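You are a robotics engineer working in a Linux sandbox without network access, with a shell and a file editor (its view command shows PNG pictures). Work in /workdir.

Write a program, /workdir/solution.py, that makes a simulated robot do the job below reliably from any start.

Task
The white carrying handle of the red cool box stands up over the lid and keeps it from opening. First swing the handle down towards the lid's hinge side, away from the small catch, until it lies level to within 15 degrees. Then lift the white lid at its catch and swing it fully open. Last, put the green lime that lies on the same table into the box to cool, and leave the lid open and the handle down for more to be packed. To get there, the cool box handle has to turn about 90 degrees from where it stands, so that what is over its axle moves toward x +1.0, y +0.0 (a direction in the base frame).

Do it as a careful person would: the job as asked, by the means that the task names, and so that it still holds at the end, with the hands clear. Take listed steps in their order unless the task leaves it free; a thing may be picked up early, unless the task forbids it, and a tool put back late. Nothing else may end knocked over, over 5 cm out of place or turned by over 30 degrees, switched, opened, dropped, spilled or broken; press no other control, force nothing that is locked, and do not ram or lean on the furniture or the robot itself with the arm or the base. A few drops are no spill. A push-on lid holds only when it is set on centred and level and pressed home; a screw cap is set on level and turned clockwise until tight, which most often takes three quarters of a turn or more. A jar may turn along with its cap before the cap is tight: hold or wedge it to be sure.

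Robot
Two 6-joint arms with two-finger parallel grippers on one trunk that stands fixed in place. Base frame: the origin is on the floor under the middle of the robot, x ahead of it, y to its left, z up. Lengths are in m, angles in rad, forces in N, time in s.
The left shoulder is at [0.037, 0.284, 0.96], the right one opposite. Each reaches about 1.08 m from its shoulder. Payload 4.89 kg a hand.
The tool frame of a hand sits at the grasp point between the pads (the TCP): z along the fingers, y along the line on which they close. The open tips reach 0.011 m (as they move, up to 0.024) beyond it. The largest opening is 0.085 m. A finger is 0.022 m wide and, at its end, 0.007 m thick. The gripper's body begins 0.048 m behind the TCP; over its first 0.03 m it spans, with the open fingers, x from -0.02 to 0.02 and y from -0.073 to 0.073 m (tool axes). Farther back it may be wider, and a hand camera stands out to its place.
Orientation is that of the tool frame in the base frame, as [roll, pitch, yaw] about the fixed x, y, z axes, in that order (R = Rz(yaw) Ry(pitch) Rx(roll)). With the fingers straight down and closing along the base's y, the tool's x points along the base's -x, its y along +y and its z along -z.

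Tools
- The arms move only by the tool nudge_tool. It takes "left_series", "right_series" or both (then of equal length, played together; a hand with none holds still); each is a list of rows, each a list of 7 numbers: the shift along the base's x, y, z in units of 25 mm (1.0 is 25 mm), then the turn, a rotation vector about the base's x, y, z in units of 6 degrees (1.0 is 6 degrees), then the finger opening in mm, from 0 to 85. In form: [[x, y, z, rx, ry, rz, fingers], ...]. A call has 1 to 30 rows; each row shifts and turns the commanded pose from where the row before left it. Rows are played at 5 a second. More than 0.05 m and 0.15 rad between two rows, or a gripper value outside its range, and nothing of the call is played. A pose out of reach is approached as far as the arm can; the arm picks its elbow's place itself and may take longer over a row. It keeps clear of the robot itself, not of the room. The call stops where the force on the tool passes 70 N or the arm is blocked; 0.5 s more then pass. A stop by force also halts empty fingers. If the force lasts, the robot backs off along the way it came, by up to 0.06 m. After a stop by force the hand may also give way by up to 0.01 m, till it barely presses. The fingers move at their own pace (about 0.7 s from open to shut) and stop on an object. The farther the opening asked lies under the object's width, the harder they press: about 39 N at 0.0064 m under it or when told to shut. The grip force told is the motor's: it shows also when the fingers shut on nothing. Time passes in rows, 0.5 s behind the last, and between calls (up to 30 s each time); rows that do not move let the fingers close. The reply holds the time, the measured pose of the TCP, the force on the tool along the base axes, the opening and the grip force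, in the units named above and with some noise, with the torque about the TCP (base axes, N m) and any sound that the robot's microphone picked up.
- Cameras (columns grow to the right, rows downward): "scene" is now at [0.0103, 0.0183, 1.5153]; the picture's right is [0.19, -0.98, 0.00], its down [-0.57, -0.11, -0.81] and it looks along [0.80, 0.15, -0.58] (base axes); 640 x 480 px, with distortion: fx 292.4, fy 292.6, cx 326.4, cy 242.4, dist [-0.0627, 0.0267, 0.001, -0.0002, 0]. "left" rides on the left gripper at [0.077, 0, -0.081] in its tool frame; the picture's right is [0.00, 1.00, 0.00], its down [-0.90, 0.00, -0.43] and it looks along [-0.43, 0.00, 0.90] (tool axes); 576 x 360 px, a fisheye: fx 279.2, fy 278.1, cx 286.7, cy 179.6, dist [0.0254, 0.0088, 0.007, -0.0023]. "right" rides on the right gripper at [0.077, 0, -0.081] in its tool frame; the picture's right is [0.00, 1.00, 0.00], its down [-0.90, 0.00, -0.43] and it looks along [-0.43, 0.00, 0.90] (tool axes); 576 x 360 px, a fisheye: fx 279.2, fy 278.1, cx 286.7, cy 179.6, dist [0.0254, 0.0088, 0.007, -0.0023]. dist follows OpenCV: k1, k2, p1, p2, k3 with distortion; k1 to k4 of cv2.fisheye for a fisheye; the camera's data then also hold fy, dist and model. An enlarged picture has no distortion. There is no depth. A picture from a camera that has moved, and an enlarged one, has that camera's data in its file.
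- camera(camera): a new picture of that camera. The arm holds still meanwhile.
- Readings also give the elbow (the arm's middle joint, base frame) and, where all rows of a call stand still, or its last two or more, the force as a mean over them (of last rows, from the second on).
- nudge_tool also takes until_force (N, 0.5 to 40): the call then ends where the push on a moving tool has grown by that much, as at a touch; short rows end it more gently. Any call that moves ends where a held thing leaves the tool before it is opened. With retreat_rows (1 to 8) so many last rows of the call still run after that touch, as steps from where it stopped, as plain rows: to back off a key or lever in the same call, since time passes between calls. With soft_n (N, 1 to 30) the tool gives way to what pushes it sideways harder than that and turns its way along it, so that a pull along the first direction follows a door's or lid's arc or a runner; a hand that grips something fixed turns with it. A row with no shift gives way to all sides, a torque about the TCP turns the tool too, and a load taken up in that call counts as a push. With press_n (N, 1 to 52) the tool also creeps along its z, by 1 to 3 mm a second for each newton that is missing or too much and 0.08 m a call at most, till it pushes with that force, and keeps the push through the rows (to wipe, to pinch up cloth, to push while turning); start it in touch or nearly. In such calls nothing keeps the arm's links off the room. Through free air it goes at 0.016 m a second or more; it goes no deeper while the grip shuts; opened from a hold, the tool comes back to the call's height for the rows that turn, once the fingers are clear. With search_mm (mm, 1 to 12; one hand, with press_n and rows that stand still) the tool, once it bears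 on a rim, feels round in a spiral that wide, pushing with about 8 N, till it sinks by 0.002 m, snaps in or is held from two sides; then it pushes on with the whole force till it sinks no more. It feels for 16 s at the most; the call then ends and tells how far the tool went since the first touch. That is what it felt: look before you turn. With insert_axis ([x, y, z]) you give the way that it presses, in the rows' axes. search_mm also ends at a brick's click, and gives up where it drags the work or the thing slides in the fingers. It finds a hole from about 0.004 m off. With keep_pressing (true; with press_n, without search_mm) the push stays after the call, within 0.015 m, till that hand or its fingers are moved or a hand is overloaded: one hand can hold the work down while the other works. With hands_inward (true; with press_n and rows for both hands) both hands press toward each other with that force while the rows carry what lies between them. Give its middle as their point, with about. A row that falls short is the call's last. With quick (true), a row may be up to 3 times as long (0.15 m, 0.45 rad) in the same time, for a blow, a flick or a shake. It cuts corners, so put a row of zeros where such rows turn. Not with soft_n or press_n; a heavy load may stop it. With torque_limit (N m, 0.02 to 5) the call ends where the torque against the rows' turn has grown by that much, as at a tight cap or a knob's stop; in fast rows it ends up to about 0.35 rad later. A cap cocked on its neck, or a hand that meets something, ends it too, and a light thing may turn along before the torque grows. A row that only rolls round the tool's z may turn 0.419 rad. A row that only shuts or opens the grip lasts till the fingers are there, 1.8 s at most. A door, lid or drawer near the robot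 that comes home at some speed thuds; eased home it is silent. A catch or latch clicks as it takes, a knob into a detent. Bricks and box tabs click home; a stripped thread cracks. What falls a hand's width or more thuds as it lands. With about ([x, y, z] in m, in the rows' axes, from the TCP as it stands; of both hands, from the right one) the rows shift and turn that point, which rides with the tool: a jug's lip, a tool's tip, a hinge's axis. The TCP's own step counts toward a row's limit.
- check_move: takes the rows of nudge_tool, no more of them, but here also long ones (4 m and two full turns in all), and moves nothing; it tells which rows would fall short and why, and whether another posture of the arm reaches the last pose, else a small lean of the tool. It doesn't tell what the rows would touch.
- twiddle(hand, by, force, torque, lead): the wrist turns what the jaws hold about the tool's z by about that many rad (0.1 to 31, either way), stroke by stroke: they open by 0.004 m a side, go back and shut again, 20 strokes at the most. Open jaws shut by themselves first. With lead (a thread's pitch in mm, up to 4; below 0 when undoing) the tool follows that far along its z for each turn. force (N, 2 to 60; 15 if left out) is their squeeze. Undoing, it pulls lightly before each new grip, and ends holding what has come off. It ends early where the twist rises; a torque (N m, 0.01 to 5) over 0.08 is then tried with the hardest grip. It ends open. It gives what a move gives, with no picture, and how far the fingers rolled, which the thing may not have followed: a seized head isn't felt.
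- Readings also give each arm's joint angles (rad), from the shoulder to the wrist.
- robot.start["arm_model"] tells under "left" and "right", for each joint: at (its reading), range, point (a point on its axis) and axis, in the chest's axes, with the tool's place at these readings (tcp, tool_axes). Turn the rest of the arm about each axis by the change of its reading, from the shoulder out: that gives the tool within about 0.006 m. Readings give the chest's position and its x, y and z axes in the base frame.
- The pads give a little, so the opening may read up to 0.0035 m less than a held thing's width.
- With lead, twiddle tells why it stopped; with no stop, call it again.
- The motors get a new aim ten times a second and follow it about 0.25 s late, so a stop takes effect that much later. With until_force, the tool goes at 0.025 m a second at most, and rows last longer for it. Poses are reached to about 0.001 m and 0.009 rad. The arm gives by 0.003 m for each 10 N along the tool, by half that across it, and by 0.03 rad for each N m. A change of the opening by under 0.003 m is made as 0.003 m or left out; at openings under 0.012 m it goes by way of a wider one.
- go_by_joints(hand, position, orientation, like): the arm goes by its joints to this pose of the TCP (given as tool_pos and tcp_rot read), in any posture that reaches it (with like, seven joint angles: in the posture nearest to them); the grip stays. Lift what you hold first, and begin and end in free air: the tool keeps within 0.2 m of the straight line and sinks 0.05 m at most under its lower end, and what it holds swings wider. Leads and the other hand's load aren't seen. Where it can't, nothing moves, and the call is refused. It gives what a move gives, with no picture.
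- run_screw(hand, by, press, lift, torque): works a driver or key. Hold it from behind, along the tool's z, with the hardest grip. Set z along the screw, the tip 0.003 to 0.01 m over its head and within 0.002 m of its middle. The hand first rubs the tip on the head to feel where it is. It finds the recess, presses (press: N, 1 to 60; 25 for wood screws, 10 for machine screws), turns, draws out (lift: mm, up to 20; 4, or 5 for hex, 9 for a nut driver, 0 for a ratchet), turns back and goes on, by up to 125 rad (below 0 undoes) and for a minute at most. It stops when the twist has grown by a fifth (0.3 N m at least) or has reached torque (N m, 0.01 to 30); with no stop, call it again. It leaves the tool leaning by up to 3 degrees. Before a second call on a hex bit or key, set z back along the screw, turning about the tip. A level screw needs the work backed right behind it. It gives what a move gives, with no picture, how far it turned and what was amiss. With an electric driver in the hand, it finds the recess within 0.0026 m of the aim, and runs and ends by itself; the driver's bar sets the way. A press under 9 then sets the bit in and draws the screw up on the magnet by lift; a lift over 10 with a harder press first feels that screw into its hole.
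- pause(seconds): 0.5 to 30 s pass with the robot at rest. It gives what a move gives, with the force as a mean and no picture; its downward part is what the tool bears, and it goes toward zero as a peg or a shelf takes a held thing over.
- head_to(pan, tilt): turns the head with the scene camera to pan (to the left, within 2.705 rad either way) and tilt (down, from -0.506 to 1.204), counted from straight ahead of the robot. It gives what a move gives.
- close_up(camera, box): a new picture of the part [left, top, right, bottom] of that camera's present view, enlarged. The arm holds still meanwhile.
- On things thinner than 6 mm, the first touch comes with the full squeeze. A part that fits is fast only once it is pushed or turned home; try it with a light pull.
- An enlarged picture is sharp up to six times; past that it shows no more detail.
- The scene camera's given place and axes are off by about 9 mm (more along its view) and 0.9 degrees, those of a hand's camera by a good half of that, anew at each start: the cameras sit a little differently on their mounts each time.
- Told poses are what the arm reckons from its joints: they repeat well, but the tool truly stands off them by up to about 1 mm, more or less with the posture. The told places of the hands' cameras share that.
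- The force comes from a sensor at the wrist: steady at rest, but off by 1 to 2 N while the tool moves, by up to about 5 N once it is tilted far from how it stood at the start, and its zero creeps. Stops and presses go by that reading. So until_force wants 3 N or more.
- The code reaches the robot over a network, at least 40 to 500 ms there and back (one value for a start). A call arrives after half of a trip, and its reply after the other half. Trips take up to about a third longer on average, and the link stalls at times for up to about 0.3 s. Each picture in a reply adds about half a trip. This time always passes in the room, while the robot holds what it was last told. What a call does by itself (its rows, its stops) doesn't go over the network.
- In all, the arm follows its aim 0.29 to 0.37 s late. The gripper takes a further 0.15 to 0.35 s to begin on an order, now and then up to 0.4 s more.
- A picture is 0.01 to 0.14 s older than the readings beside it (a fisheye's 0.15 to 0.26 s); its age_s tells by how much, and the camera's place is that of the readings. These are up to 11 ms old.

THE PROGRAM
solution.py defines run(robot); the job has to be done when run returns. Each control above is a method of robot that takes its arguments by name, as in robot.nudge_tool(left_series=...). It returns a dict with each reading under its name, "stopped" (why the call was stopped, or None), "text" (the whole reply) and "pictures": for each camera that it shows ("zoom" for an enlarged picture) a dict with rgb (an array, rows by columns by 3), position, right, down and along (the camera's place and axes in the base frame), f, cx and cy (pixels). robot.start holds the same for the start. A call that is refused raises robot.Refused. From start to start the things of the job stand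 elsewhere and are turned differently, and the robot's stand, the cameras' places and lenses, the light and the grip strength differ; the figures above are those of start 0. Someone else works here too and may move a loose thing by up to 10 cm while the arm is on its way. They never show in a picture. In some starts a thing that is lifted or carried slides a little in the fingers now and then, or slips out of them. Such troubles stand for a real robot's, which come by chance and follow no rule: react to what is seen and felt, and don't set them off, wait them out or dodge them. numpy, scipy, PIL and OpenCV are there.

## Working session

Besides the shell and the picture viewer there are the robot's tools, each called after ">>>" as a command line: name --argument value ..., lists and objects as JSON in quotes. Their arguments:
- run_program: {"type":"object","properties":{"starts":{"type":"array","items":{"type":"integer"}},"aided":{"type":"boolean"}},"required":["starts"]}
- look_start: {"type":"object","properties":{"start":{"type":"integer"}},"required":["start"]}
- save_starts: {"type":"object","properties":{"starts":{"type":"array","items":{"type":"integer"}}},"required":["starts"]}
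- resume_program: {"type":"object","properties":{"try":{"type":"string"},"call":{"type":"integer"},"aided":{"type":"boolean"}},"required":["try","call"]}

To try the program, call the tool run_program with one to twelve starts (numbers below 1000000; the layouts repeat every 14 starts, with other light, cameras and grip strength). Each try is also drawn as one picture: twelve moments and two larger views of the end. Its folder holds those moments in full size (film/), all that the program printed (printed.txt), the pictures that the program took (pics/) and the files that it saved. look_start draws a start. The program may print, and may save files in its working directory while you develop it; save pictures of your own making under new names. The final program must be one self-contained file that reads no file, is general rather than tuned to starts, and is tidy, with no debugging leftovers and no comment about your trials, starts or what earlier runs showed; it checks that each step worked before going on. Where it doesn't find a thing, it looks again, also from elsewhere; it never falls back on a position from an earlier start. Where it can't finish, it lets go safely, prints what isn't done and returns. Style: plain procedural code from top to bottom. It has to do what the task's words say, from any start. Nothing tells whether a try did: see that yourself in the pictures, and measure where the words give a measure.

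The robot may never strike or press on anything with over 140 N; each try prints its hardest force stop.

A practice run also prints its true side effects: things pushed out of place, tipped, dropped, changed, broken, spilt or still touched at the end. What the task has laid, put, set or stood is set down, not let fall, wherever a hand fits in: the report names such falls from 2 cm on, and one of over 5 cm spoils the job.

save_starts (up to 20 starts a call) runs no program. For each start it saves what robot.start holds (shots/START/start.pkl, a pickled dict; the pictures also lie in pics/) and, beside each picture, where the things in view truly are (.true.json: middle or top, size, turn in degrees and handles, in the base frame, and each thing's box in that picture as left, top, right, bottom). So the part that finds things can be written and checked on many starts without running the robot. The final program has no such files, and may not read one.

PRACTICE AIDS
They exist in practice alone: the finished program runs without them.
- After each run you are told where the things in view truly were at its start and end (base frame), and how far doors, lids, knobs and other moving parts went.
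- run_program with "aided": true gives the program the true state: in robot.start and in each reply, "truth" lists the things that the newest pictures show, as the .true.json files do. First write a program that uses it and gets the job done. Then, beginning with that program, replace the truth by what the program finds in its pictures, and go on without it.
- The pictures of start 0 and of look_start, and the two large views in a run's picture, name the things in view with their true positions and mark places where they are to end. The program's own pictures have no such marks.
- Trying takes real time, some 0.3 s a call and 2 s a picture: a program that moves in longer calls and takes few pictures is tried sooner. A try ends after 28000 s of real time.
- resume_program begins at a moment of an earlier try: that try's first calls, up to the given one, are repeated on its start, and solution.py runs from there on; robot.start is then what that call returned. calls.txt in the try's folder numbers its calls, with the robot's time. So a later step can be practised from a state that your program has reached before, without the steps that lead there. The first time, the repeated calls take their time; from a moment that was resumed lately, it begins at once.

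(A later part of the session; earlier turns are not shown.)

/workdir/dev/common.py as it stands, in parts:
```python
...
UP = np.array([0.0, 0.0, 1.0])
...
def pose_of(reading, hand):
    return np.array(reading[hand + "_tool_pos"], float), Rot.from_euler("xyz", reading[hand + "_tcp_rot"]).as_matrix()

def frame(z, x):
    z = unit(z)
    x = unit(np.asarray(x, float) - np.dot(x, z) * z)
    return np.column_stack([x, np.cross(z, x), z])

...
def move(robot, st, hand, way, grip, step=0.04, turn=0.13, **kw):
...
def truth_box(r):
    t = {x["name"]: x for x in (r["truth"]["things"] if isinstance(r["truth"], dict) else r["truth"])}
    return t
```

>>> run_program --starts '[0]' --aided true

```text
start 0: the program ran to its end; ended at 6 s after 12 calls; force stops 0; side effects: none; picture: runs/002_start0/film.png
truly, at the start (base frame, m): cool box handle middle [0.576, 0.195, 1.124], turned to 0.0 degrees (shut -96.0, open 96.0); cool box lid middle [0.575, 0.192, 1.075], turned to -0.0 degrees (shut 0.0, open 105.0); lime middle [0.654, -0.297, 0.773], turned -150.0 degrees; cool box middle [0.576, 0.192, 0.894], turned -91.0 degrees
truly, at the end (base frame, m): cool box handle middle [0.576, 0.195, 1.124], turned to 0.0 degrees (shut -96.0, open 96.0); cool box lid middle [0.575, 0.192, 1.075], turned to -0.0 degrees (shut 0.0, open 105.0); lime middle [0.654, -0.297, 0.773], turned -150.0 degrees; cool box middle [0.576, 0.192, 0.894], turned -91.0 degrees
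truly, parts that move: cool box handle turns from -96 (shut) to 96 (open) degrees: 0 at the start, 0 to 0 on the way, 0 at the end; cool box lid turns from 0 (shut) to 105 (open) degrees: -0 at the start, -0 to -0 on the way, -0 at the end
.173]], 'moves': 'turns', 'axis': [-0.02, -1.0, 0.0], 'pivot': [0.576, 0.192, 0.988], 'now': 0.0, 'shut_open': [-96.0, 96.0]}, {'name': 'cool box lid', 'centre': [0.575, 0.192, 1.075], 'handles': [[0.439, 0.194, 1.045]], 'moves': 'turns', 'axis': [0.02, 1.0, 0.0], 'pivot': [0.706, 0.19, 1.039], 'now': -0.0, 'shut_open': [0.0, 105.0]}, {'name': 'lime', 'centre': [0.654, -0.297, 0.773], 'size': [0.059, 0.048, 0.046], 'yaw': -150.0, 'tilt': 0, 'foot_top_z': [0.75, 0.796]}, {'name': 'cool box', 'centre': [0.576, 0.192, 0.894], 'size': [0.37, 0.256, 0.288], 'yaw': -91.0, 'tilt': 0, 'foot_top_z': [0.75, 1.038]}]
3.15 times; it has an f, cx and cy of its own ['stopped', 'text', '3.15 times; it has an f, cx and cy of its own', 'truth', 'pictures'] ['zoom'] {'position': array([0.0103, 0.0183, 1.5153]), 'right': array([ 0.187 , -0.9824,  0.    ]), 'down': array([-0.5733, -0.1091, -0.8121]), 'along': array([ 0.7978,  0.1518, -0.5835]), 'f': 921.8, 'cx': 405.2, 'cy': 151.4, 'age_s': 0.043} (480, 640, 3)
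move left t 1.9 stopped None err [-0.   0.5 -0.3] 0.3 F [0.9, 0.8, 1.2] w 0.0852 q [0.527, -0.609, 0.0, 1.806, 1.721, 1.843, 0.442]
time: 1.9
left_tool_pos: [0.306, 0.1972, 1.2997]
left_tcp_rot: [-3.14, 0.585, 3.129]
left_contact_force: [0.9, 0.8, 1.2]
left_moment: [-0.06, 0.2, -0.05]
left_gripper_width: 0.0852
left_grasp_force: 0.0
left_joint angles: [0.527, -0.609, 0.0, 1.806, 1.721, 1.843, 0.442]
left_elbow: [-0.1538, 0.5361, 1.3079]
right_tool_pos: [0.3831, -0.0583, 1.4158]
right_tcp_rot: [-3.141, -0.002, -3.142]
right_contact_force: [0.4, 0.2, -0.2]
right_moment: [-0.04, 0.04, 0.01]
right_gripper_width: 0.0852
right_grasp_force: 0.1
right_joint angles: [0.56, 0.229, 0.0, 0.532, 0.761, 1.571, 0.56]
right_elbow: [0.138, -0.3629, 1.374]
left joints allow a turn about the tool's z of: [3.491, -2.618]
chest position: [-0.0001, -0.0001, 0.96]
chest axes: [[1.0, 0.0, 0.0], [0.0, 1.0, 0.0], [0.0, 0.0, 1.0]]
head pan, tilt: [0.188, 0.623] []
every row is in reach ['stopped', 'text', 'every row is in reach', 'truth', 'pictures']
left hand would fall short: row 18, 19, 20, 21, 22, 23, 24, 25 (row 18: the arm would meet the robot's body; short by 0.008 m and 0.122 rad; another posture of the arm reaches the last pose)
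move left t 4.2 stopped None err [-0.4 -0.  -0.1] 0.4 F [1.8, 0.2, 2.1] w 0.0852 q [0.696, 0.182, 0.0, 2.688, 4.438, 2.248, -0.003]
move left t 5.5 stopped None err [-0.1 -0.1  0. ] 0.2 F [1.5, -0.2, 2.3] w 0.0852 q [0.604, 0.407, 0.0, 2.667, 4.648, 2.157, 0.0]
```

```bash
cd /workdir && ls runs/002_start0 runs/002_start0/pics && cat runs/002_start0/calls.txt | cut -c1-200
```

```text
runs/002_start0:
calls.txt
film
film.png
pics
printed.txt
solution.py

runs/002_start0/pics:
000_left.json
000_left.png
000_right.json
000_right.png
000_scene.json
000_scene.png
001_zoom.json
001_zoom.png
002_zoom.json
002_zoom.png
007_left.json
007_left.png
008_scene.json
008_scene.png
010_left.json
010_left.png
011_zoom.json
011_zoom.png
012_scene.json
012_scene.png
1 0.1 s close_up
2 0.2 s close_up
3 1.9 s nudge_tool
4 1.9 s check_move
5 2.0 s check_move
6 4.2 s nudge_tool
7 4.3 s camera
8 4.4 s camera
9 5.5 s nudge_tool
10 5.5 s camera
11 5.6 s close_up
12 5.7 s camera
```

View /workdir/runs/002_start0/pics/001_zoom.png

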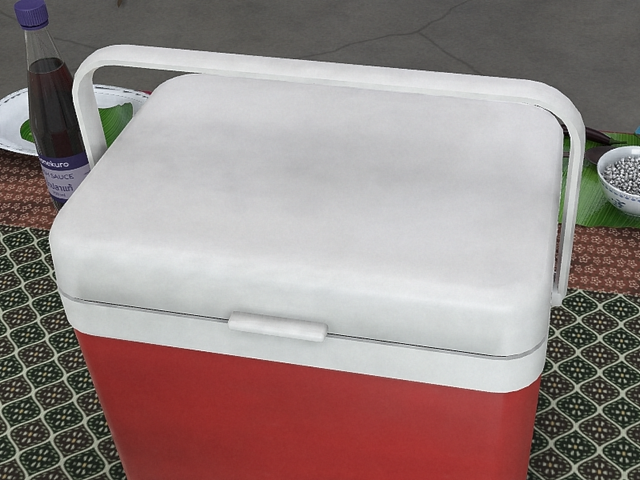

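View /workdir/runs/002_start0/pics/002_zoom.png

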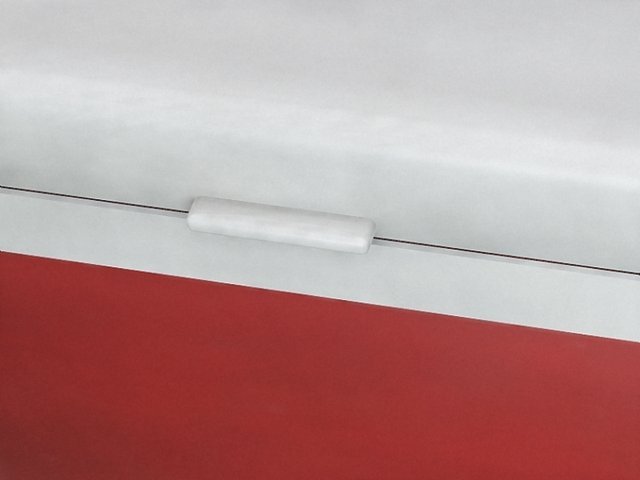

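View /workdir/runs/002_start0/pics/010_left.png

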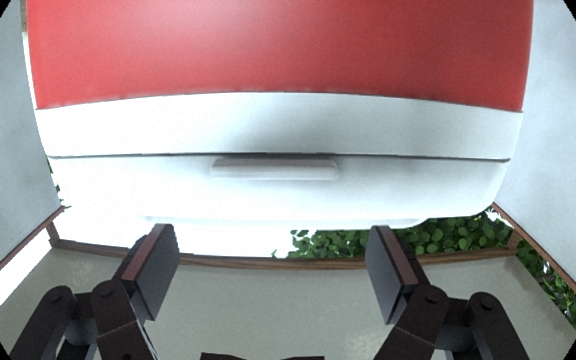

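View /workdir/runs/002_start0/film.png

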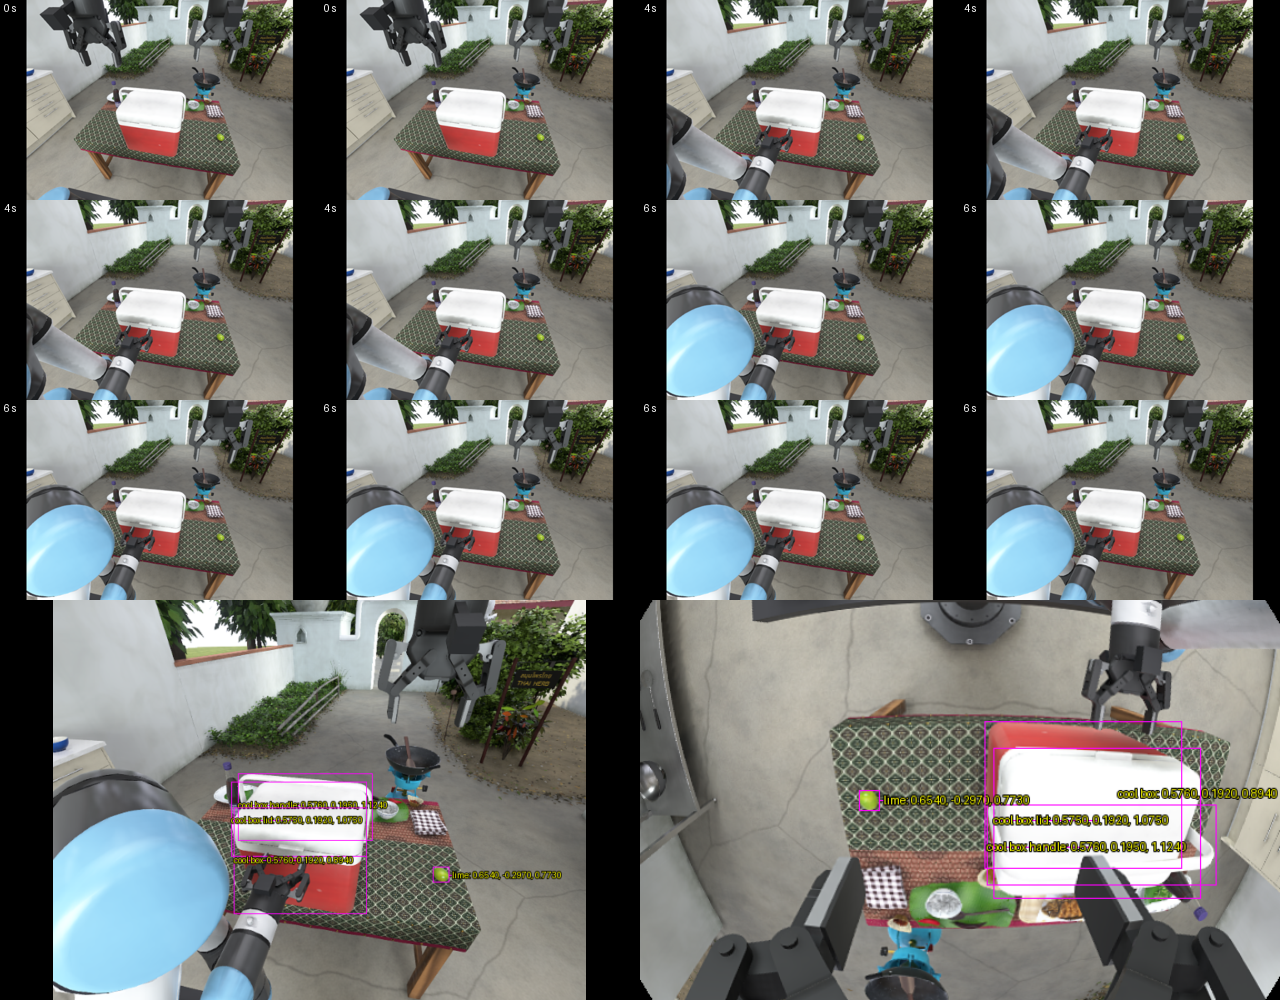

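```bash
cd /workdir && cat >> dev/common.py <<'EOF'

def angles(r):
    t = truth_box(r)
    return {k: (t[k].get("now"), t[k].get("pivot")) for k in t if "now" in t[k]}
EOF
cat > dev/e2.py <<'EOF'
def run(robot):
    st = {"r": robot.start}
    t = truth_box(robot.start)
    c = np.array(t["cool box handle"]["pivot"]); c[2] = 0
    a = np.radians(t["cool box"]["yaw"] + 90)
    u = np.array([np.cos(a), np.sin(a), 0]); v = np.cross(UP, u)
    P = lambda a, b, z: c + a * u + b * v + z * UP
    def tool(pitch):
        p = np.radians(pitch)
        z = np.cos(p) * u - np.sin(p) * UP
        return frame(z, np.cross(v, z))
    def tip(a, b, z, pitch, L=0.022):
        R = tool(pitch)
        return (P(a, b, z) - L * R[:, 2], R)
    def arc(th):
        t = np.radians(th)
        return tip(0.185 * np.sin(t) - 0.014 * np.cos(t), 0, 0.988 + 0.185 * np.cos(t) + 0.014 * np.sin(t), 40 + th * 50 / 90)
    print(tool(90))
    # right hand watches from the side
    move(robot, st, "right", [(P(0.0, -0.33, 1.25), frame(v - 0.9 * UP, -UP))], 85)
    robot.camera(camera="right")
    move(robot, st, "left", [tip(-0.06, 0, 1.25, 40), tip(-0.05, 0, 1.173, 40)], 0)
    robot.camera(camera="right")
    r = move(robot, st, "left", [arc(0), arc(5), arc(10)], 0, step=0.01)
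    print(angles(robot.camera(camera="right")))
    r = move(robot, st, "left", [arc(x) for x in (15, 20, 25, 30)], 0, step=0.01)
    print(angles(robot.camera(camera="right")))
    r = move(robot, st, "left", [arc(20)], 0, step=0.01)
    robot.pause(seconds=1)
    print(angles(robot.camera(camera="right")))
    for th in (45, 60, 75, 90):
        r = move(robot, st, "left", [arc(x) for x in (th - 15, th - 10, th - 5, th)], 0, step=0.01)
        print(r["text"].split("head pan")[1])
        print(th, angles(robot.camera(camera="right")))
    move(robot, st, "left", [tip(0.185, 0, 1.2, 90)], 0)
    print(angles(robot.camera(camera="right")))
    print(angles(robot.camera(camera="scene")))
EOF
cat dev/common.py dev/e2.py > solution.py
```

```text
(no output)
```

>>> run_program --starts '[0]' --aided true

```text
start 0: the program ran to its end; ended at 25 s after 22 calls; force stops 0; side effects: none; picture: runs/003_start0/film.png
truly, at the start (base frame, m): cool box handle middle [0.576, 0.195, 1.124], turned to 0.0 degrees (shut -96.0, open 96.0); cool box lid middle [0.575, 0.192, 1.075], turned to -0.0 degrees (shut 0.0, open 105.0); lime middle [0.654, -0.297, 0.773], turned -150.0 degrees; cool box middle [0.576, 0.192, 0.894], turned -91.0 degrees
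truly, at the end (base frame, m): cool box handle middle [0.712, 0.192, 0.974], turned to -96.0 degrees (shut -96.0, open 96.0); cool box lid middle [0.575, 0.192, 1.075], turned to -0.0 degrees (shut 0.0, open 105.0); lime middle [0.654, -0.297, 0.773], turned -150.0 degrees; cool box middle [0.576, 0.192, 0.894], turned -91.0 degrees
truly, parts that move: cool box handle turns from -96 (shut) to 96 (open) degrees: 0 at the start, -96 to 0 on the way, -96 at the end; cool box lid turns from 0 (shut) to 105 (open) degrees: -0 at the start, -0 to -0 on the way, -0 at the end
[[-9.99847695e-01  1.74524064e-02  6.12230140e-17]
 [ 1.74524064e-02  9.99847695e-01 -1.06865168e-18]
 [-6.12323400e-17  1.92592994e-34 -1.00000000e+00]]
move right t 3.5 stopped None err [0.8 0.  1.1] 0.4 F [-6.7, -2.2, 0.6] w 0.0852 q [-0.065, 0.023, 0.0, 1.464, 1.433, 0.728, -1.646]
move left t 6.0 stopped None err [-0.7  0.4 -0.2] 0.2 F [1.2, 0.1, 1.8] w 0.0 q [0.307, -0.302, 0.0, 2.128, 2.679, 1.794, 0.187]
move left t 8.4 stopped None err [ 0.9 -0.5  0.5] 0.2 F [0.7, 0.3, 0.9] w 0.0 q [0.248, -0.14, 0.0, 1.939, 2.562, 1.735, 0.168]
{'cool box handle': (-96.0, [0.576, 0.192, 0.988]), 'cool box lid': (-0.0, [0.706, 0.19, 1.039])}
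move left t 10.7 stopped None err [ 0.1  0.1 -0.8] 0.5 F [0.8, 0.5, 1.1] w 0.0 q [0.194, 0.038, 0.0, 1.695, 2.304, 1.66, 0.152]
{'cool box handle': (-96.0, [0.576, 0.192, 0.988]), 'cool box lid': (-0.0, [0.706, 0.19, 1.039])}
move left t 12.3 stopped None err [-0.4  0.4 -0.1] 0.3 F [1.7, 0.8, 0.4] w 0.0 q [0.22, -0.056, 0.0, 1.817, 2.429, 1.7, 0.154]
{'cool box handle': (-96.0, [0.576, 0.192, 0.988]), 'cool box lid': (-0.0, [0.706, 0.19, 1.039])}
move left t 16.6 stopped None err [-0.1 -0.1  0.1] 0.4 F [0.4, 0.8, 1.1] w 0.0 q [0.173, 0.182, 0.0, 1.524, 2.142, 1.634, 0.143]
, tilt: [0.188, 0.623]
45 {'cool box handle': (-96.0, [0.576, 0.192, 0.988]), 'cool box lid': (-0.0, [0.706, 0.19, 1.039])}
move left t 18.7 stopped None err [ 0.2 -0.1  0.6] 0.5 F [0.6, 0.2, 0.7] w 0.0 q [0.159, 0.332, 0.0, 1.351, 1.963, 1.616, 0.136]
, tilt: [0.188, 0.623]
60 {'cool box handle': (-96.0, [0.576, 0.192, 0.988]), 'cool box lid': (-0.0, [0.706, 0.19, 1.039])}
move left t 20.9 stopped None err [-0.1 -0.1 -0.2] 0.4 F [-0.2, 0.3, 0.1] w 0.0 q [0.143, 0.466, 0.0, 1.216, 1.826, 1.583, 0.122]
, tilt: [0.188, 0.623]
75 {'cool box handle': (-96.0, [0.576, 0.192, 0.988]), 'cool box lid': (-0.0, [0.706, 0.19, 1.039])}
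move left t 23.0 stopped None err [0.4 0.7 0.2] 0.2 F [0.1, 0.2, 0.6] w 0.0 q [0.136, 0.59, 0.0, 1.103, 1.696, 1.573, 0.12]
, tilt: [0.188, 0.623]
90 {'cool box handle': (-96.0, [0.576, 0.192, 0.988]), 'cool box lid': (-0.0, [0.706, 0.19, 1.039])}
move left t 24.8 stopped None err [ 0.  -0.9  0.1] 0.2 F [0.1, 0.6, -0.2] w 0.0 q [0.138, 0.716, 0.0, 0.372, 1.089, 1.571, 0.122]
{'cool box handle': (-96.0, [0.576, 0.192, 0.988]), 'cool box lid': (-0.0, [0.706, 0.19, 1.039])}
{'cool box handle': (-96.0, [0.576, 0.192, 0.988]), 'cool box lid': (-0.0, [0.706, 0.19, 1.039])}
```

```bash
cd /workdir && ls runs/003_start0/pics | grep png | tr '\n' ' '; cat > dev/mont.py <<'EOF'
import sys, cv2, numpy as np
out, cols, scale = sys.argv[1], int(sys.argv[2]), float(sys.argv[3])
ims = [cv2.imread(f) for f in sys.argv[4:]]
ims = [cv2.resize(i, None, fx=scale, fy=scale, interpolation=cv2.INTER_AREA if scale < 1 else cv2.INTER_CUBIC) for i in ims]
h = max(i.shape[0] for i in ims); w = max(i.shape[1] for i in ims)
rows = (len(ims) + cols - 1) // cols
M = np.zeros((rows * h, cols * w, 3), np.uint8)
for k, i in enumerate(ims):
    M[k // cols * h:k // cols * h + i.shape[0], k % cols * w:k % cols * w + i.shape[1]] = i
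cv2.imwrite(out, M)
EOF
python3 dev/mont.py pics/m.png 2 1 runs/003_start0/pics/00[246]_right.png runs/003_start0/pics/022_scene.png
```

```text
000_left.png 000_right.png 000_scene.png 002_right.png 005_right.png 007_right.png 009_right.png 013_right.png 015_right.png 018_right.png 020_right.png 022_right.png 025_right.png 026_scene.png [ WARN:0@0.015] global loadsave.cpp:275 findDecoder imread_('runs/003_start0/pics/022_scene.png'): can't open/read file: check file path/integrity
Traceback (most recent call last):
  File "/workdir/dev/mont.py", line 4, in <module>
    ims = [cv2.resize(i, None, fx=scale, fy=scale, interpolation=cv2.INTER_AREA if scale < 1 else cv2.INTER_CUBIC) for i in ims]
           ~~~~~~~~~~^^^^^^^^^^^^^^^^^^^^^^^^^^^^^^^^^^^^^^^^^^^^^^^^^^^^^^^^^^^^^^^^^^^^^^^^^^^^^^^^^^^^^^^^^^^^^
cv2.error: OpenCV(4.12.0) /io/opencv/modules/imgproc/src/resize.cpp:4208: error: (-215:Assertion failed) !ssize.empty() in function 'resize'
```

View /workdir/pics/m.png

```text
The path /workdir/pics/m.png does not exist. Please provide a valid path.
```

```bash
cd /workdir && python3 dev/mont.py pics/m.png 2 1 runs/003_start0/pics/00[257]_right.png runs/003_start0/pics/026_scene.png; cat runs/003_start0/calls.txt | head -12
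```

```text
1 3.5 s nudge_tool
2 3.5 s camera
3 6.0 s nudge_tool
4 6.1 s camera
5 8.4 s nudge_tool
6 8.4 s camera
7 10.7 s nudge_tool
8 10.8 s camera
9 12.3 s nudge_tool
10 13.8 s pause
11 13.9 s camera
12 16.6 s nudge_tool
```

View /workdir/pics/m.png

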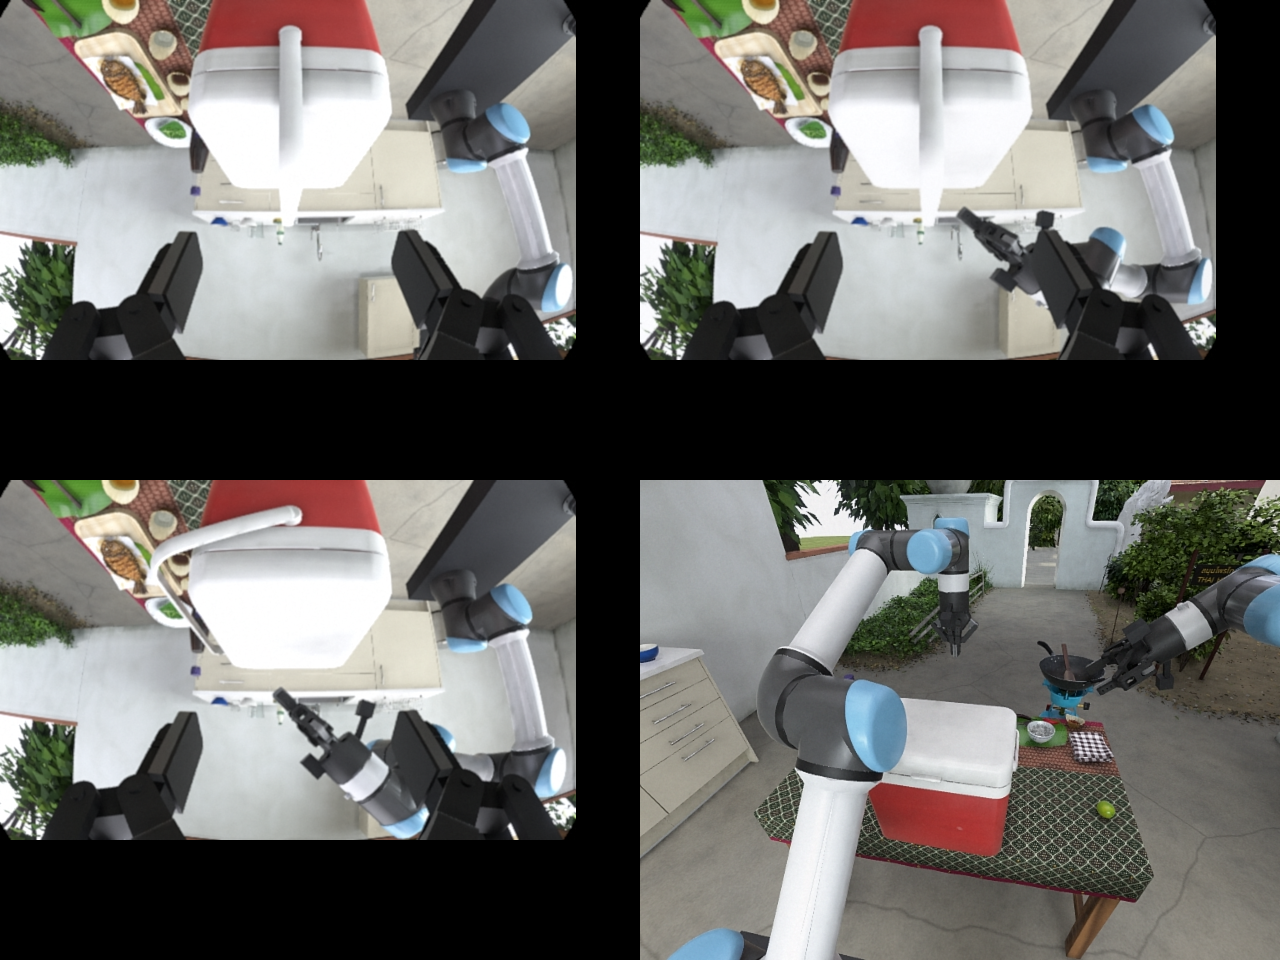

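```bash
cd /workdir && tail -4 runs/003_start0/calls.txt; cat > dev/e3.py <<'EOF'
def run(robot):
    st = {"r": robot.pause(seconds=0.5)}
    c = np.array([0.576, 0.192, 0])
    a = np.radians(-0.95)
    u = np.array([np.cos(a), np.sin(a), 0]); v = np.cross(UP, u)
    P = lambda a, b, z: c + a * u + b * v + z * UP
    def loc(r, hand="left"):
        p, R = pose_of(r, hand)
        return np.round([(p - c) @ u, (p - c) @ v, p[2]], 4)
    def tool(pitch):
        p = np.radians(pitch)
        z = np.cos(p) * u - np.sin(p) * UP
        return frame(z, np.cross(v, z))
    def corner(a, b, z, pitch, L=0.024):
        R = tool(pitch)
        return (P(a, b, z) - L * R[:, 2] + 0.011 * R[:, 0], R)
    def extra(r):
        return [l for l in r["text"].split("\n") if not l.startswith(("left_", "right_", "chest", "head", "time", "left j", "right j"))]
    move(robot, st, "right", [(P(-0.10, -0.33, 1.10), frame(v - 0.3 * UP, UP) @ np.diag([-1, -1, 1]))], 85)
    move(robot, st, "left", [corner(-0.1, 0, 1.25, 50), corner(-0.18, 0, 1.15, 25), corner(-0.155, 0, 1.02, 25)], 0)
    robot.camera(camera="right")
    r = move(robot, st, "left", [corner(-0.12, 0, 1.02, 25)], 0, step=0.002, until_force=3)
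    print("touch", loc(r), extra(r))
    p, R = pose_of(r, "left")
    cu = (p + 0.024 * R[:, 2] - 0.011 * R[:, 0] - c) @ u
    print("corner u", cu)
    r = robot.pause(seconds=0.5); print(r["left_contact_force"], loc(r))
    robot.close_up(camera="right", box=[208, 100, 368, 200])
    move(robot, st, "left", [corner(cu - 0.002, 0, 1.02, 25)], 0)
    for z in (1.03, 1.036, 1.04, 1.044, 1.048, 1.055, 1.07):
        r = move(robot, st, "left", [corner(cu - 0.002, 0, z, 25)] * 3, 0, step=0.003)
        print(z, angles(robot.close_up(camera="right", box=[208, 100, 368, 200])), extra(r))
    def lidpt(th, du, dz):
        t = np.radians(th)
        a0, z0 = du - 0.130, dz
        return 0.130 + a0 * np.cos(t) + z0 * np.sin(t), 1.039 - a0 * np.sin(t) + z0 * np.cos(t)
    for th in (15, 30, 45, 60, 70, 75, 80, 85, 90):
        way = []
        for x in np.linspace(th - 7, th, 3):
            a_, z_ = lidpt(x, cu - 0.002, 0)
            way.append(corner(a_, 0, z_, 25))
        r = move(robot, st, "left", way + [way[-1]] * 3, 0, step=0.01)
        print(th, angles(robot.camera(camera="right")), extra(r))
    move(robot, st, "left", [corner(-0.05, 0.2, 1.4, 60)], 0)
    robot.camera(camera="scene")
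    robot.close_up(camera="scene", box=[170, 120, 440, 380])
    move(robot, st, "right", [(P(-0.02, 0, 1.25), frame(-UP, -v))], 85)
    robot.camera(camera="right")
EOF
cat dev/common.py dev/e3.py > solution.py
```

```text
19 23.1 s camera
20 24.8 s nudge_tool
21 24.9 s camera
22 25.0 s camera
```

>>> resume_program --try "003_start0" --call 20 --aided true

```text
start 0: the program ran to its end; ended at 78 s after 45 calls; force stops 0; side effects: none; picture: runs/004_start0/film.png
truly, at the start (base frame, m): cool box handle middle [0.576, 0.195, 1.124], turned to 0.0 degrees (shut -96.0, open 96.0); cool box lid middle [0.575, 0.192, 1.075], turned to -0.0 degrees (shut 0.0, open 105.0); lime middle [0.654, -0.297, 0.773], turned -150.0 degrees; cool box middle [0.576, 0.192, 0.894], turned -91.0 degrees
truly, at the end (base frame, m): cool box handle middle [0.71, 0.192, 0.974], turned to -96.0 degrees (shut -96.0, open 96.0); cool box lid middle [0.773, 0.189, 1.157], turned to 105.0 degrees (shut 0.0, open 105.0); lime middle [0.654, -0.297, 0.773], turned -150.0 degrees; cool box middle [0.575, 0.192, 0.894], turned -91.0 degrees
truly, parts that move: cool box handle turns from -96 (shut) to 96 (open) degrees: 0 at the start, -96 to 0 on the way, -96 at the end; cool box lid turns from 0 (shut) to 105 (open) degrees: -0 at the start, -0 to 105 on the way, 105 at the end
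09, 3.522, 1.977, 0.199]
1.07 {'cool box handle': (-96.0, [0.576, 0.192, 0.988]), 'cool box lid': (6.9, [0.706, 0.19, 1.039])} []
move left t 51.5 stopped None err [-0.7 -0.2 -0.5] 0.3 F [0.5, 0.8, -1.2] w 0.0 q [0.452, -0.283, 0.0, 2.538, 3.346, 1.962, 0.197]
15 {'cool box handle': (-96.0, [0.576, 0.192, 0.988]), 'cool box lid': (14.7, [0.706, 0.19, 1.039])} []
move left t 54.5 stopped None err [1.  0.2 0. ] 0.2 F [0.4, -0.3, -0.9] w 0.0 q [0.407, -0.346, 0.0, 2.389, 3.15, 1.922, 0.169]
30 {'cool box handle': (-96.0, [0.576, 0.192, 0.988]), 'cool box lid': (29.5, [0.706, 0.19, 1.039])} []
move left t 57.5 stopped None err [-0.9  0.1  0.3] 0.1 F [1.0, 0.0, -0.6] w 0.0 q [0.354, -0.323, 0.0, 2.225, 3.016, 1.876, 0.147]
45 {'cool box handle': (-96.0, [0.576, 0.192, 0.988]), 'cool box lid': (44.4, [0.706, 0.19, 1.039])} []
move left t 60.4 stopped None err [ 0.4 -0.3  0.8] 0.1 F [0.6, 0.2, 1.4] w 0.0 q [0.3, -0.234, 0.0, 2.054, 2.941, 1.827, 0.12]
60 {'cool box handle': (-96.0, [0.576, 0.192, 0.988]), 'cool box lid': (59.6, [0.706, 0.19, 1.039])} []
move left t 62.9 stopped None err [ 0.7  0.3 -1.2] 0.1 F [0.5, 0.4, 1.6] w 0.0 q [0.267, -0.155, 0.0, 1.948, 2.916, 1.798, 0.106]
70 {'cool box handle': (-96.0, [0.576, 0.192, 0.988]), 'cool box lid': (70.0, [0.706, 0.19, 1.039])} []
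move left t 65.3 stopped None err [-0.1 -0.2  0.6] 0.6 F [0.5, 0.7, 1.6] w 0.0 q [0.258, -0.112, 0.0, 1.883, 2.887, 1.796, 0.11]
75 {'cool box handle': (-96.0, [0.576, 0.192, 0.988]), 'cool box lid': (74.8, [0.706, 0.19, 1.039])} []
move left t 67.6 stopped None err [-0.4  0.3 -0.3] 0.1 F [1.0, 0.5, 1.4] w 0.0 q [0.241, -0.068, 0.0, 1.84, 2.897, 1.773, 0.094]
80 {'cool box handle': (-96.0, [0.575, 0.192, 0.988]), 'cool box lid': (105.0, [0.705, 0.19, 1.039])} []
move left t 70.0 stopped None err [ 0.  -0.1 -0.4] 0.1 F [1.7, 0.7, 1.6] w 0.0 q [0.23, -0.019, 0.0, 1.785, 2.894, 1.765, 0.089]
85 {'cool box handle': (-96.0, [0.575, 0.192, 0.988]), 'cool box lid': (105.0, [0.705, 0.19, 1.039])} []
move left t 72.3 stopped None err [0.  0.3 0.2] 0.1 F [1.1, 0.6, 1.5] w 0.0 q [0.218, 0.028, 0.0, 1.733, 2.89, 1.754, 0.086]
90 {'cool box handle': (-96.0, [0.575, 0.192, 0.988]), 'cool box lid': (105.0, [0.705, 0.19, 1.039])} []
move left t 74.8 stopped None err [-0.4 -0.6  0.1] 0.1 F [0.5, 0.4, 1.0] w 0.0 q [-0.346, -0.288, 0.0, 1.293, 1.501, 1.391, -0.316]
move right t 78.1 stopped None err [ -7.8 -23.6 -11.7] 5.2 F [-0.8, -0.2, -0.1] w 0.0852 q [0.681, 0.866, 0.0, 0.054, 0.979, 1.503, -0.869]
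```

```bash
cd /workdir && head -22 runs/004_start0/printed.txt | cut -c1-260 | sed 's/.cool box handle.: (-96.0, \[0.576, 0.192, 0.988\]), //'; ls runs/004_start0/pics | grep png | tr '\n' ' '
```

```text
move right t 27.5 stopped None err [0.2 0.4 0.2] 0.4 F [-7.6, -2.5, -0.1] w 0.0852 q [-0.206, -0.136, 0.0, 2.126, 1.449, 0.346, -2.145]
move left t 31.4 stopped None err [-0.7 -0.1  0.2] 0.2 F [0.6, 0.1, 1.3] w 0.0 q [0.525, -0.03, 0.0, 2.707, 3.758, 2.026, 0.232]
move left t 35.2 stopped stopped in row 16 (left hand): the force on the tool changed by as much as was asked; the commanded pose now lies on the row's line, as far along as the tool got err [-7.6  0.5 -0.3] 0.1 F [1.1, 0.0, 1.2] w 0.0 q [0.463, 0.016, 0.0, 2.
touch [-1.5400e-01  3.0000e-04  1.0199e+00] ["stopped in row 16 (left hand): the force on the tool changed by as much as was asked; the commanded pose now lies on the row's line, as far along as the tool got"]
corner u -0.12762700843111582
[1.1, 0.4, 1.3] [-1.5400e-01  3.0000e-04  1.0199e+00]
move left t 37.2 stopped None err [ 0.1 -0.2 -0.4] 0.2 F [1.6, 0.4, 1.1] w 0.0 q [0.469, 0.014, 0.0, 2.669, 3.773, 1.977, 0.204]
move left t 39.1 stopped None err [ 0.3 -0.3  0.3] 0.4 F [1.8, 0.3, 1.0] w 0.0 q [0.473, -0.033, 0.0, 2.655, 3.711, 1.983, 0.199]
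1.03 {'cool box lid': (-0.0, [0.706, 0.19, 1.039])} []
move left t 40.6 stopped None err [-0.2 -0.3 -0.3] 0.6 F [1.4, 0.4, 1.0] w 0.0 q [0.48, -0.044, 0.0, 2.649, 3.702, 1.997, 0.208]
1.036 {'cool box lid': (-0.0, [0.706, 0.19, 1.039])} []
move left t 42.2 stopped None err [ 0.1  0.3 -0.5] 0.1 F [0.8, 0.8, -2.5] w 0.0 q [0.468, -0.077, 0.0, 2.648, 3.662, 1.976, 0.204]
1.04 {'cool box lid': (0.6, [0.706, 0.19, 1.039])} []
move left t 43.7 stopped None err [0.  0.3 0.2] 0.1 F [1.2, 0.2, -1.7] w 0.0 q [0.468, -0.096, 0.0, 2.642, 3.636, 1.974, 0.202]
1.044 {'cool box lid': (1.6, [0.706, 0.19, 1.039])} []
move left t 45.3 stopped None err [ 0.  -0.3  0.2] 0.1 F [0.9, 0.4, -1.8] w 0.0 q [0.469, -0.11, 0.0, 2.635, 3.616, 1.977, 0.204]
1.048 {'cool box lid': (2.4, [0.706, 0.19, 1.039])} []
move left t 47.0 stopped None err [-0.7 -0.4  0.3] 0.1 F [0.0, 0.5, -1.0] w 0.0 q [0.471, -0.14, 0.0, 2.627, 3.578, 1.979, 0.204]
1.055 {'cool box lid': (3.8, [0.706, 0.19, 1.039])} []
move left t 49.2 stopped None err [0.  0.6 0.2] 0.3 F [1.5, 0.1, -2.1] w 0.0 q [0.468, -0.185, 0.0, 2.609, 3.522, 1.977, 0.199]
1.07 {'cool box lid': (6.9, [0.706, 0.19, 1.039])} []
move left t 51.5 stopped None err [-0.7 -0.2 -0.5] 0.3 F [0.5, 0.8, -1.2] w 0.0 q [0.452, -0.283, 0.0, 2.538, 3.346, 1.962, 0.197]
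030_right.png 033_zoom.png 037_zoom.png 039_zoom.png 041_zoom.png 044_zoom.png 046_zoom.png 048_zoom.png 051_zoom.png 053_right.png 056_right.png 058_right.png 061_right.png 063_right.png 065_right.png 068_right.png 070_right.png 072_right.png 075_scene.png 076_zoom.png 078_right.png 
```

```bash
cd /workdir && d=runs/004_start0/pics; python3 dev/mont.py pics/m.png 2 1 $d/051_zoom.png $d/061_right.png $d/076_zoom.png $d/078_right.png
```

```text
(no output)
```

View /workdir/pics/m.png

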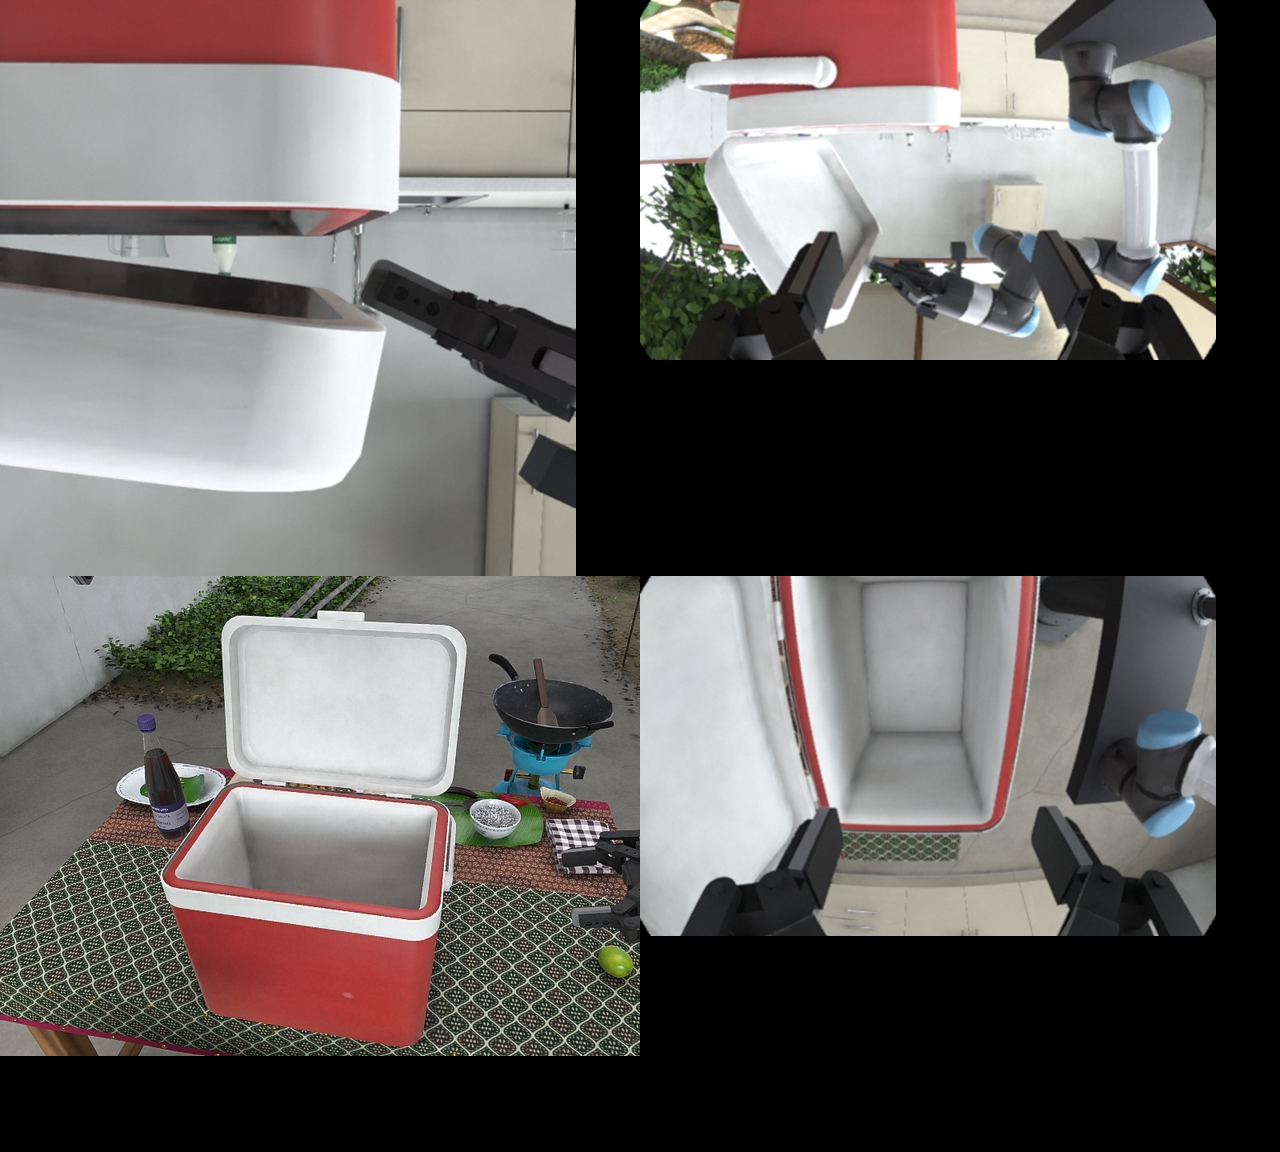

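```bash
cd /workdir && cat > dev/kin.py <<'EOF'
import numpy as np, pickle
from scipy.spatial.transform import Rotation as Rot
J = [0, 1, 3, 4, 5, 6]
def rotm(a, t):
    K = np.array([[0, -a[2], a[1]], [a[2], 0, -a[0]], [-a[1], a[0], 0]])
    return np.eye(3) + np.sin(t) * K + (1 - np.cos(t)) * K @ K
class Arm:
    def __init__(s, start, hand):
        m = start["arm_model"][hand]
        o = np.array(start["chest position"])
        s.at = np.array(m["at"])[J]; s.rng = np.array(m["range"])[J]
        s.pt = np.array(m["point"])[J] + o; s.ax = np.array(m["axis"])[J]
        s.ax /= np.linalg.norm(s.ax, axis=1)[:, None]
        s.tcp = np.array(m["tcp"]) + o; s.R = np.array(m["tool_axes"]).T
    def fk(s, q):
        R = np.eye(3); t = np.zeros(3); P = []; A = []
        for i in range(6):
            P.append(R @ s.pt[i] + t); A.append(R @ s.ax[i])
            Ri = rotm(s.ax[i], q[i] - s.at[i])
            t = R @ (s.pt[i] - Ri @ s.pt[i]) + t; R = R @ Ri
        return R @ s.tcp + t, R @ s.R, np.array(P), np.array(A)
if __name__ == "__main__":
    np.set_printoptions(precision=4, suppress=True)
    st = pickle.load(open("shots/0/start.pkl", "rb"))
    for h in ("left", "right"):
        a = Arm(st, h)
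        p, R, P, A = a.fk(np.zeros(6))
        print(h, p, R, P, A, sep="\n")
    a = Arm(st, "left")
    print(a.fk(np.array([0.604, 0.407, 0.0, 2.667, 4.648, 2.157, 0.0])[J])[:2])
EOF
python3 dev/kin.py
cat > dev/e4.py <<'EOF'
def run(robot):
    st = {"r": robot.pause(seconds=0.5)}
    c = np.array([0.575, 0.192, 0])
    a = np.radians(-0.95)
    u = np.array([np.cos(a), np.sin(a), 0]); v = np.cross(UP, u)
    P = lambda a, b, z: c + a * u + b * v + z * UP
    def loc(r, hand="left"):
        p, R = pose_of(r, hand)
        return np.round([(p - c) @ u, (p - c) @ v, p[2]], 4)
    move(robot, st, "right", [(P(0.0, -0.36, 1.25), frame(v, -UP))], 85)
    R = frame(-UP, -u)
    move(robot, st, "left", [(P(0, -0.03, 1.25), R)], 0)
    robot.camera(camera="right")
    robot.close_up(camera="right", box=[168, 150, 408, 300])
    R = frame(-UP - 0.2 * u, v)
    move(robot, st, "left", [(P(0, -0.0, 1.2), frame(-UP, v))], 85)
    robot.camera(camera="left")
    move(robot, st, "right", [(P(0.0, -0.36, 1.2), frame(v - 0.8 * UP, -UP))], 85)
    move(robot, st, "left", [(P(0, -0.07, 1.2), R), (P(0.0, -0.07, 0.86), R)], 0)
    robot.camera(camera="right")
    r = move(robot, st, "left", [(P(0.0, -0.07, 0.76), R)], 0, step=0.004, until_force=4)
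    print(loc(r))
    robot.camera(camera="right")
    robot.camera(camera="left")
    robot.camera(camera="scene")
EOF
cat dev/common.py dev/e4.py > solution.py; tail -8 runs/004_start0/calls.txt
```

```text
left
[0.16   0.0438 1.777 ]
[[-1.     -0.0001  0.    ]
 [-0.     -0.0001 -1.    ]
 [ 0.0001 -1.      0.0001]]
[[0.06   0.4199 0.96  ]
 [0.06   0.2819 0.96  ]
 [0.0601 0.4129 1.385 ]
 [0.0601 0.4129 1.777 ]
 [0.0601 0.2859 1.777 ]
 [0.1601 0.1858 1.777 ]]
[[ 0.      0.     -1.    ]
 [ 0.      1.      0.    ]
 [ 0.      1.     -0.    ]
 [-0.     -1.     -0.    ]
 [ 1.     -0.     -0.0001]
 [-0.      1.     -0.0001]]
right
[ 0.16   -0.0441  1.777 ]
[[-1.      0.      0.0001]
 [ 0.0001  0.      1.    ]
 [ 0.      1.     -0.    ]]
[[ 0.06   -0.4201  0.96  ]
 [ 0.06   -0.2821  0.96  ]
 [ 0.06   -0.4131  1.385 ]
 [ 0.06   -0.4131  1.777 ]
 [ 0.06   -0.2861  1.777 ]
 [ 0.1601 -0.1861  1.7771]]
[[ 0.      0.      1.    ]
 [ 0.      1.      0.    ]
 [ 0.      1.      0.    ]
 [-0.     -1.      0.    ]
 [-1.      0.      0.    ]
 [ 0.0001  1.     -0.    ]]
(array([0.3859, 0.1949, 1.0598]), array([[ 0.0026,  0.0179,  0.9998],
       [-0.0018,  0.9998, -0.0179],
       [-1.    , -0.0018,  0.0027]]))
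58 70.0 s camera
59 72.3 s nudge_tool
60 72.4 s camera
61 74.8 s nudge_tool
62 74.9 s camera
63 75.0 s close_up
64 78.1 s nudge_tool
65 78.2 s camera
```

```bash
cd /workdir && cat > dev/e4.py <<'EOF'
def run(robot):
    st = {"r": robot.pause(seconds=0.5)}
    c = np.array([0.575, 0.192, 0])
    a = np.radians(-0.95)
    u = np.array([np.cos(a), np.sin(a), 0]); v = np.cross(UP, u)
    P = lambda a, b, z: c + a * u + b * v + z * UP
    move(robot, st, "right", [(P(0.0, -0.40, 1.22), frame(v - 0.4 * UP, -UP))], 85)
    R = frame(-UP, -u)
    move(robot, st, "left", [(P(0, -0.1, 1.25), R)], 0)
    robot.camera(camera="right")
    robot.close_up(camera="right", box=[168, 130, 408, 280])
    move(robot, st, "left", [(P(0, -0.1, 1.25), frame(-UP, v))], 47)
    robot.close_up(camera="right", box=[168, 130, 408, 280])
    move(robot, st, "right", [(P(0.0, -0.46, 1.3), frame(v - 0.8 * UP, -UP))], 85)
    move(robot, st, "left", [(P(0, -0.05, 1.15), frame(-UP + 0.2 * v, v))], 85)
    robot.camera(camera="left")
    move(robot, st, "left", [(P(0, -0.03, 0.97), frame(-UP + 0.2 * v, v))], 85)
    robot.camera(camera="left")
    move(robot, st, "left", [(P(0, -0.03, 0.88), frame(-UP, v))], 85)
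    robot.camera(camera="left")
    robot.camera(camera="right")
    robot.camera(camera="scene")
EOF
cat dev/common.py dev/e4.py > solution.py
```

```text
(no output)
```

>>> resume_program --try "004_start0" --call 61 --aided true

```text
start 0: the program ran to its end; ended at 90 s after 16 calls; force stops 0; side effects: none; picture: runs/005_start0/film.png
truly, at the start (base frame, m): cool box handle middle [0.576, 0.195, 1.124], turned to 0.0 degrees (shut -96.0, open 96.0); cool box lid middle [0.575, 0.192, 1.075], turned to -0.0 degrees (shut 0.0, open 105.0); lime middle [0.654, -0.297, 0.773], turned -150.0 degrees; cool box middle [0.576, 0.192, 0.894], turned -91.0 degrees
truly, at the end (base frame, m): cool box handle middle [0.71, 0.192, 0.974], turned to -96.0 degrees (shut -96.0, open 96.0); cool box lid middle [0.773, 0.189, 1.157], turned to 105.0 degrees (shut 0.0, open 105.0); lime middle [0.654, -0.297, 0.773], turned -150.0 degrees; cool box middle [0.575, 0.192, 0.894], turned -91.0 degrees; water cup middle [0.868, 0.197, 0.774], turned -122.0 degrees; palm syrup cup middle [0.912, 0.054, 0.77], turned -110.0 degrees; tamarind cup middle [0.883, 0.362, 0.772], turned -104.0 degrees; garlic cup middle [0.876, 0.47, 0.77], turned 28.0 degrees
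truly, parts that move: cool box handle turns from -96 (shut) to 96 (open) degrees: 0 at the start, -96 to 0 on the way, -96 at the end; cool box lid turns from 0 (shut) to 105 (open) degrees: -0 at the start, -0 to 105 on the way, 105 at the end
move right t 77.5 stopped None err [ 0.  -0.1 -0.8] 0.1 F [-7.8, -1.8, -0.4] w 0.0852 q [-0.293, 0.03, 0.0, 1.59, 1.021, 0.468, -2.22]
move left t 80.2 stopped None err [-0.2  0.4 -0.5] 0.3 F [0.6, -0.2, 1.0] w 0.0 q [0.347, 0.295, 0.0, 0.949, 1.241, 1.573, 0.333]
move left t 83.7 stopped None err [-0.   0.3 -0.5] 0.3 F [0.0, 0.2, 0.1] w 0.0476 q [0.347, 0.293, 0.0, 0.953, 1.246, 1.573, -1.244]
move right t 85.0 stopped None err [ 0.  -0.5  0.3] 0.2 F [-6.7, -1.8, -0.9] w 0.0852 q [-0.342, 0.037, 0.0, 1.267, 0.927, 0.737, -2.065]
move left t 86.3 stopped None err [-0.5 -0.   0.1] 0.1 F [0.2, -0.2, 0.8] w 0.0852 q [0.342, 0.239, 0.0, 1.278, 1.456, 1.756, -1.239]
move left t 88.0 stopped None err [ 0.8  0.3 -0.1] 0.1 F [-0.2, -0.3, 0.8] w 0.0852 q [0.309, 0.295, 0.0, 1.679, 1.915, 1.759, -1.272]
move left t 89.4 stopped None err [-0.1 -0.2  0.1] 0.2 F [0.5, -0.4, 0.0] w 0.0852 q [0.232, 0.354, 0.0, 1.866, 2.218, 1.574, -1.356]
```

```bash
cd /workdir && d=runs/005_start0/pics; ls $d | grep png | tr '\n' ' '; python3 dev/mont.py pics/m.png 2 1 $(ls $d/*.png | grep -v 000_ | tail -8 | grep -v scene | tail -6)
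```

```text
080_right.png 081_zoom.png 083_zoom.png 087_left.png 089_left.png 091_left.png 092_right.png 093_scene.png 
```

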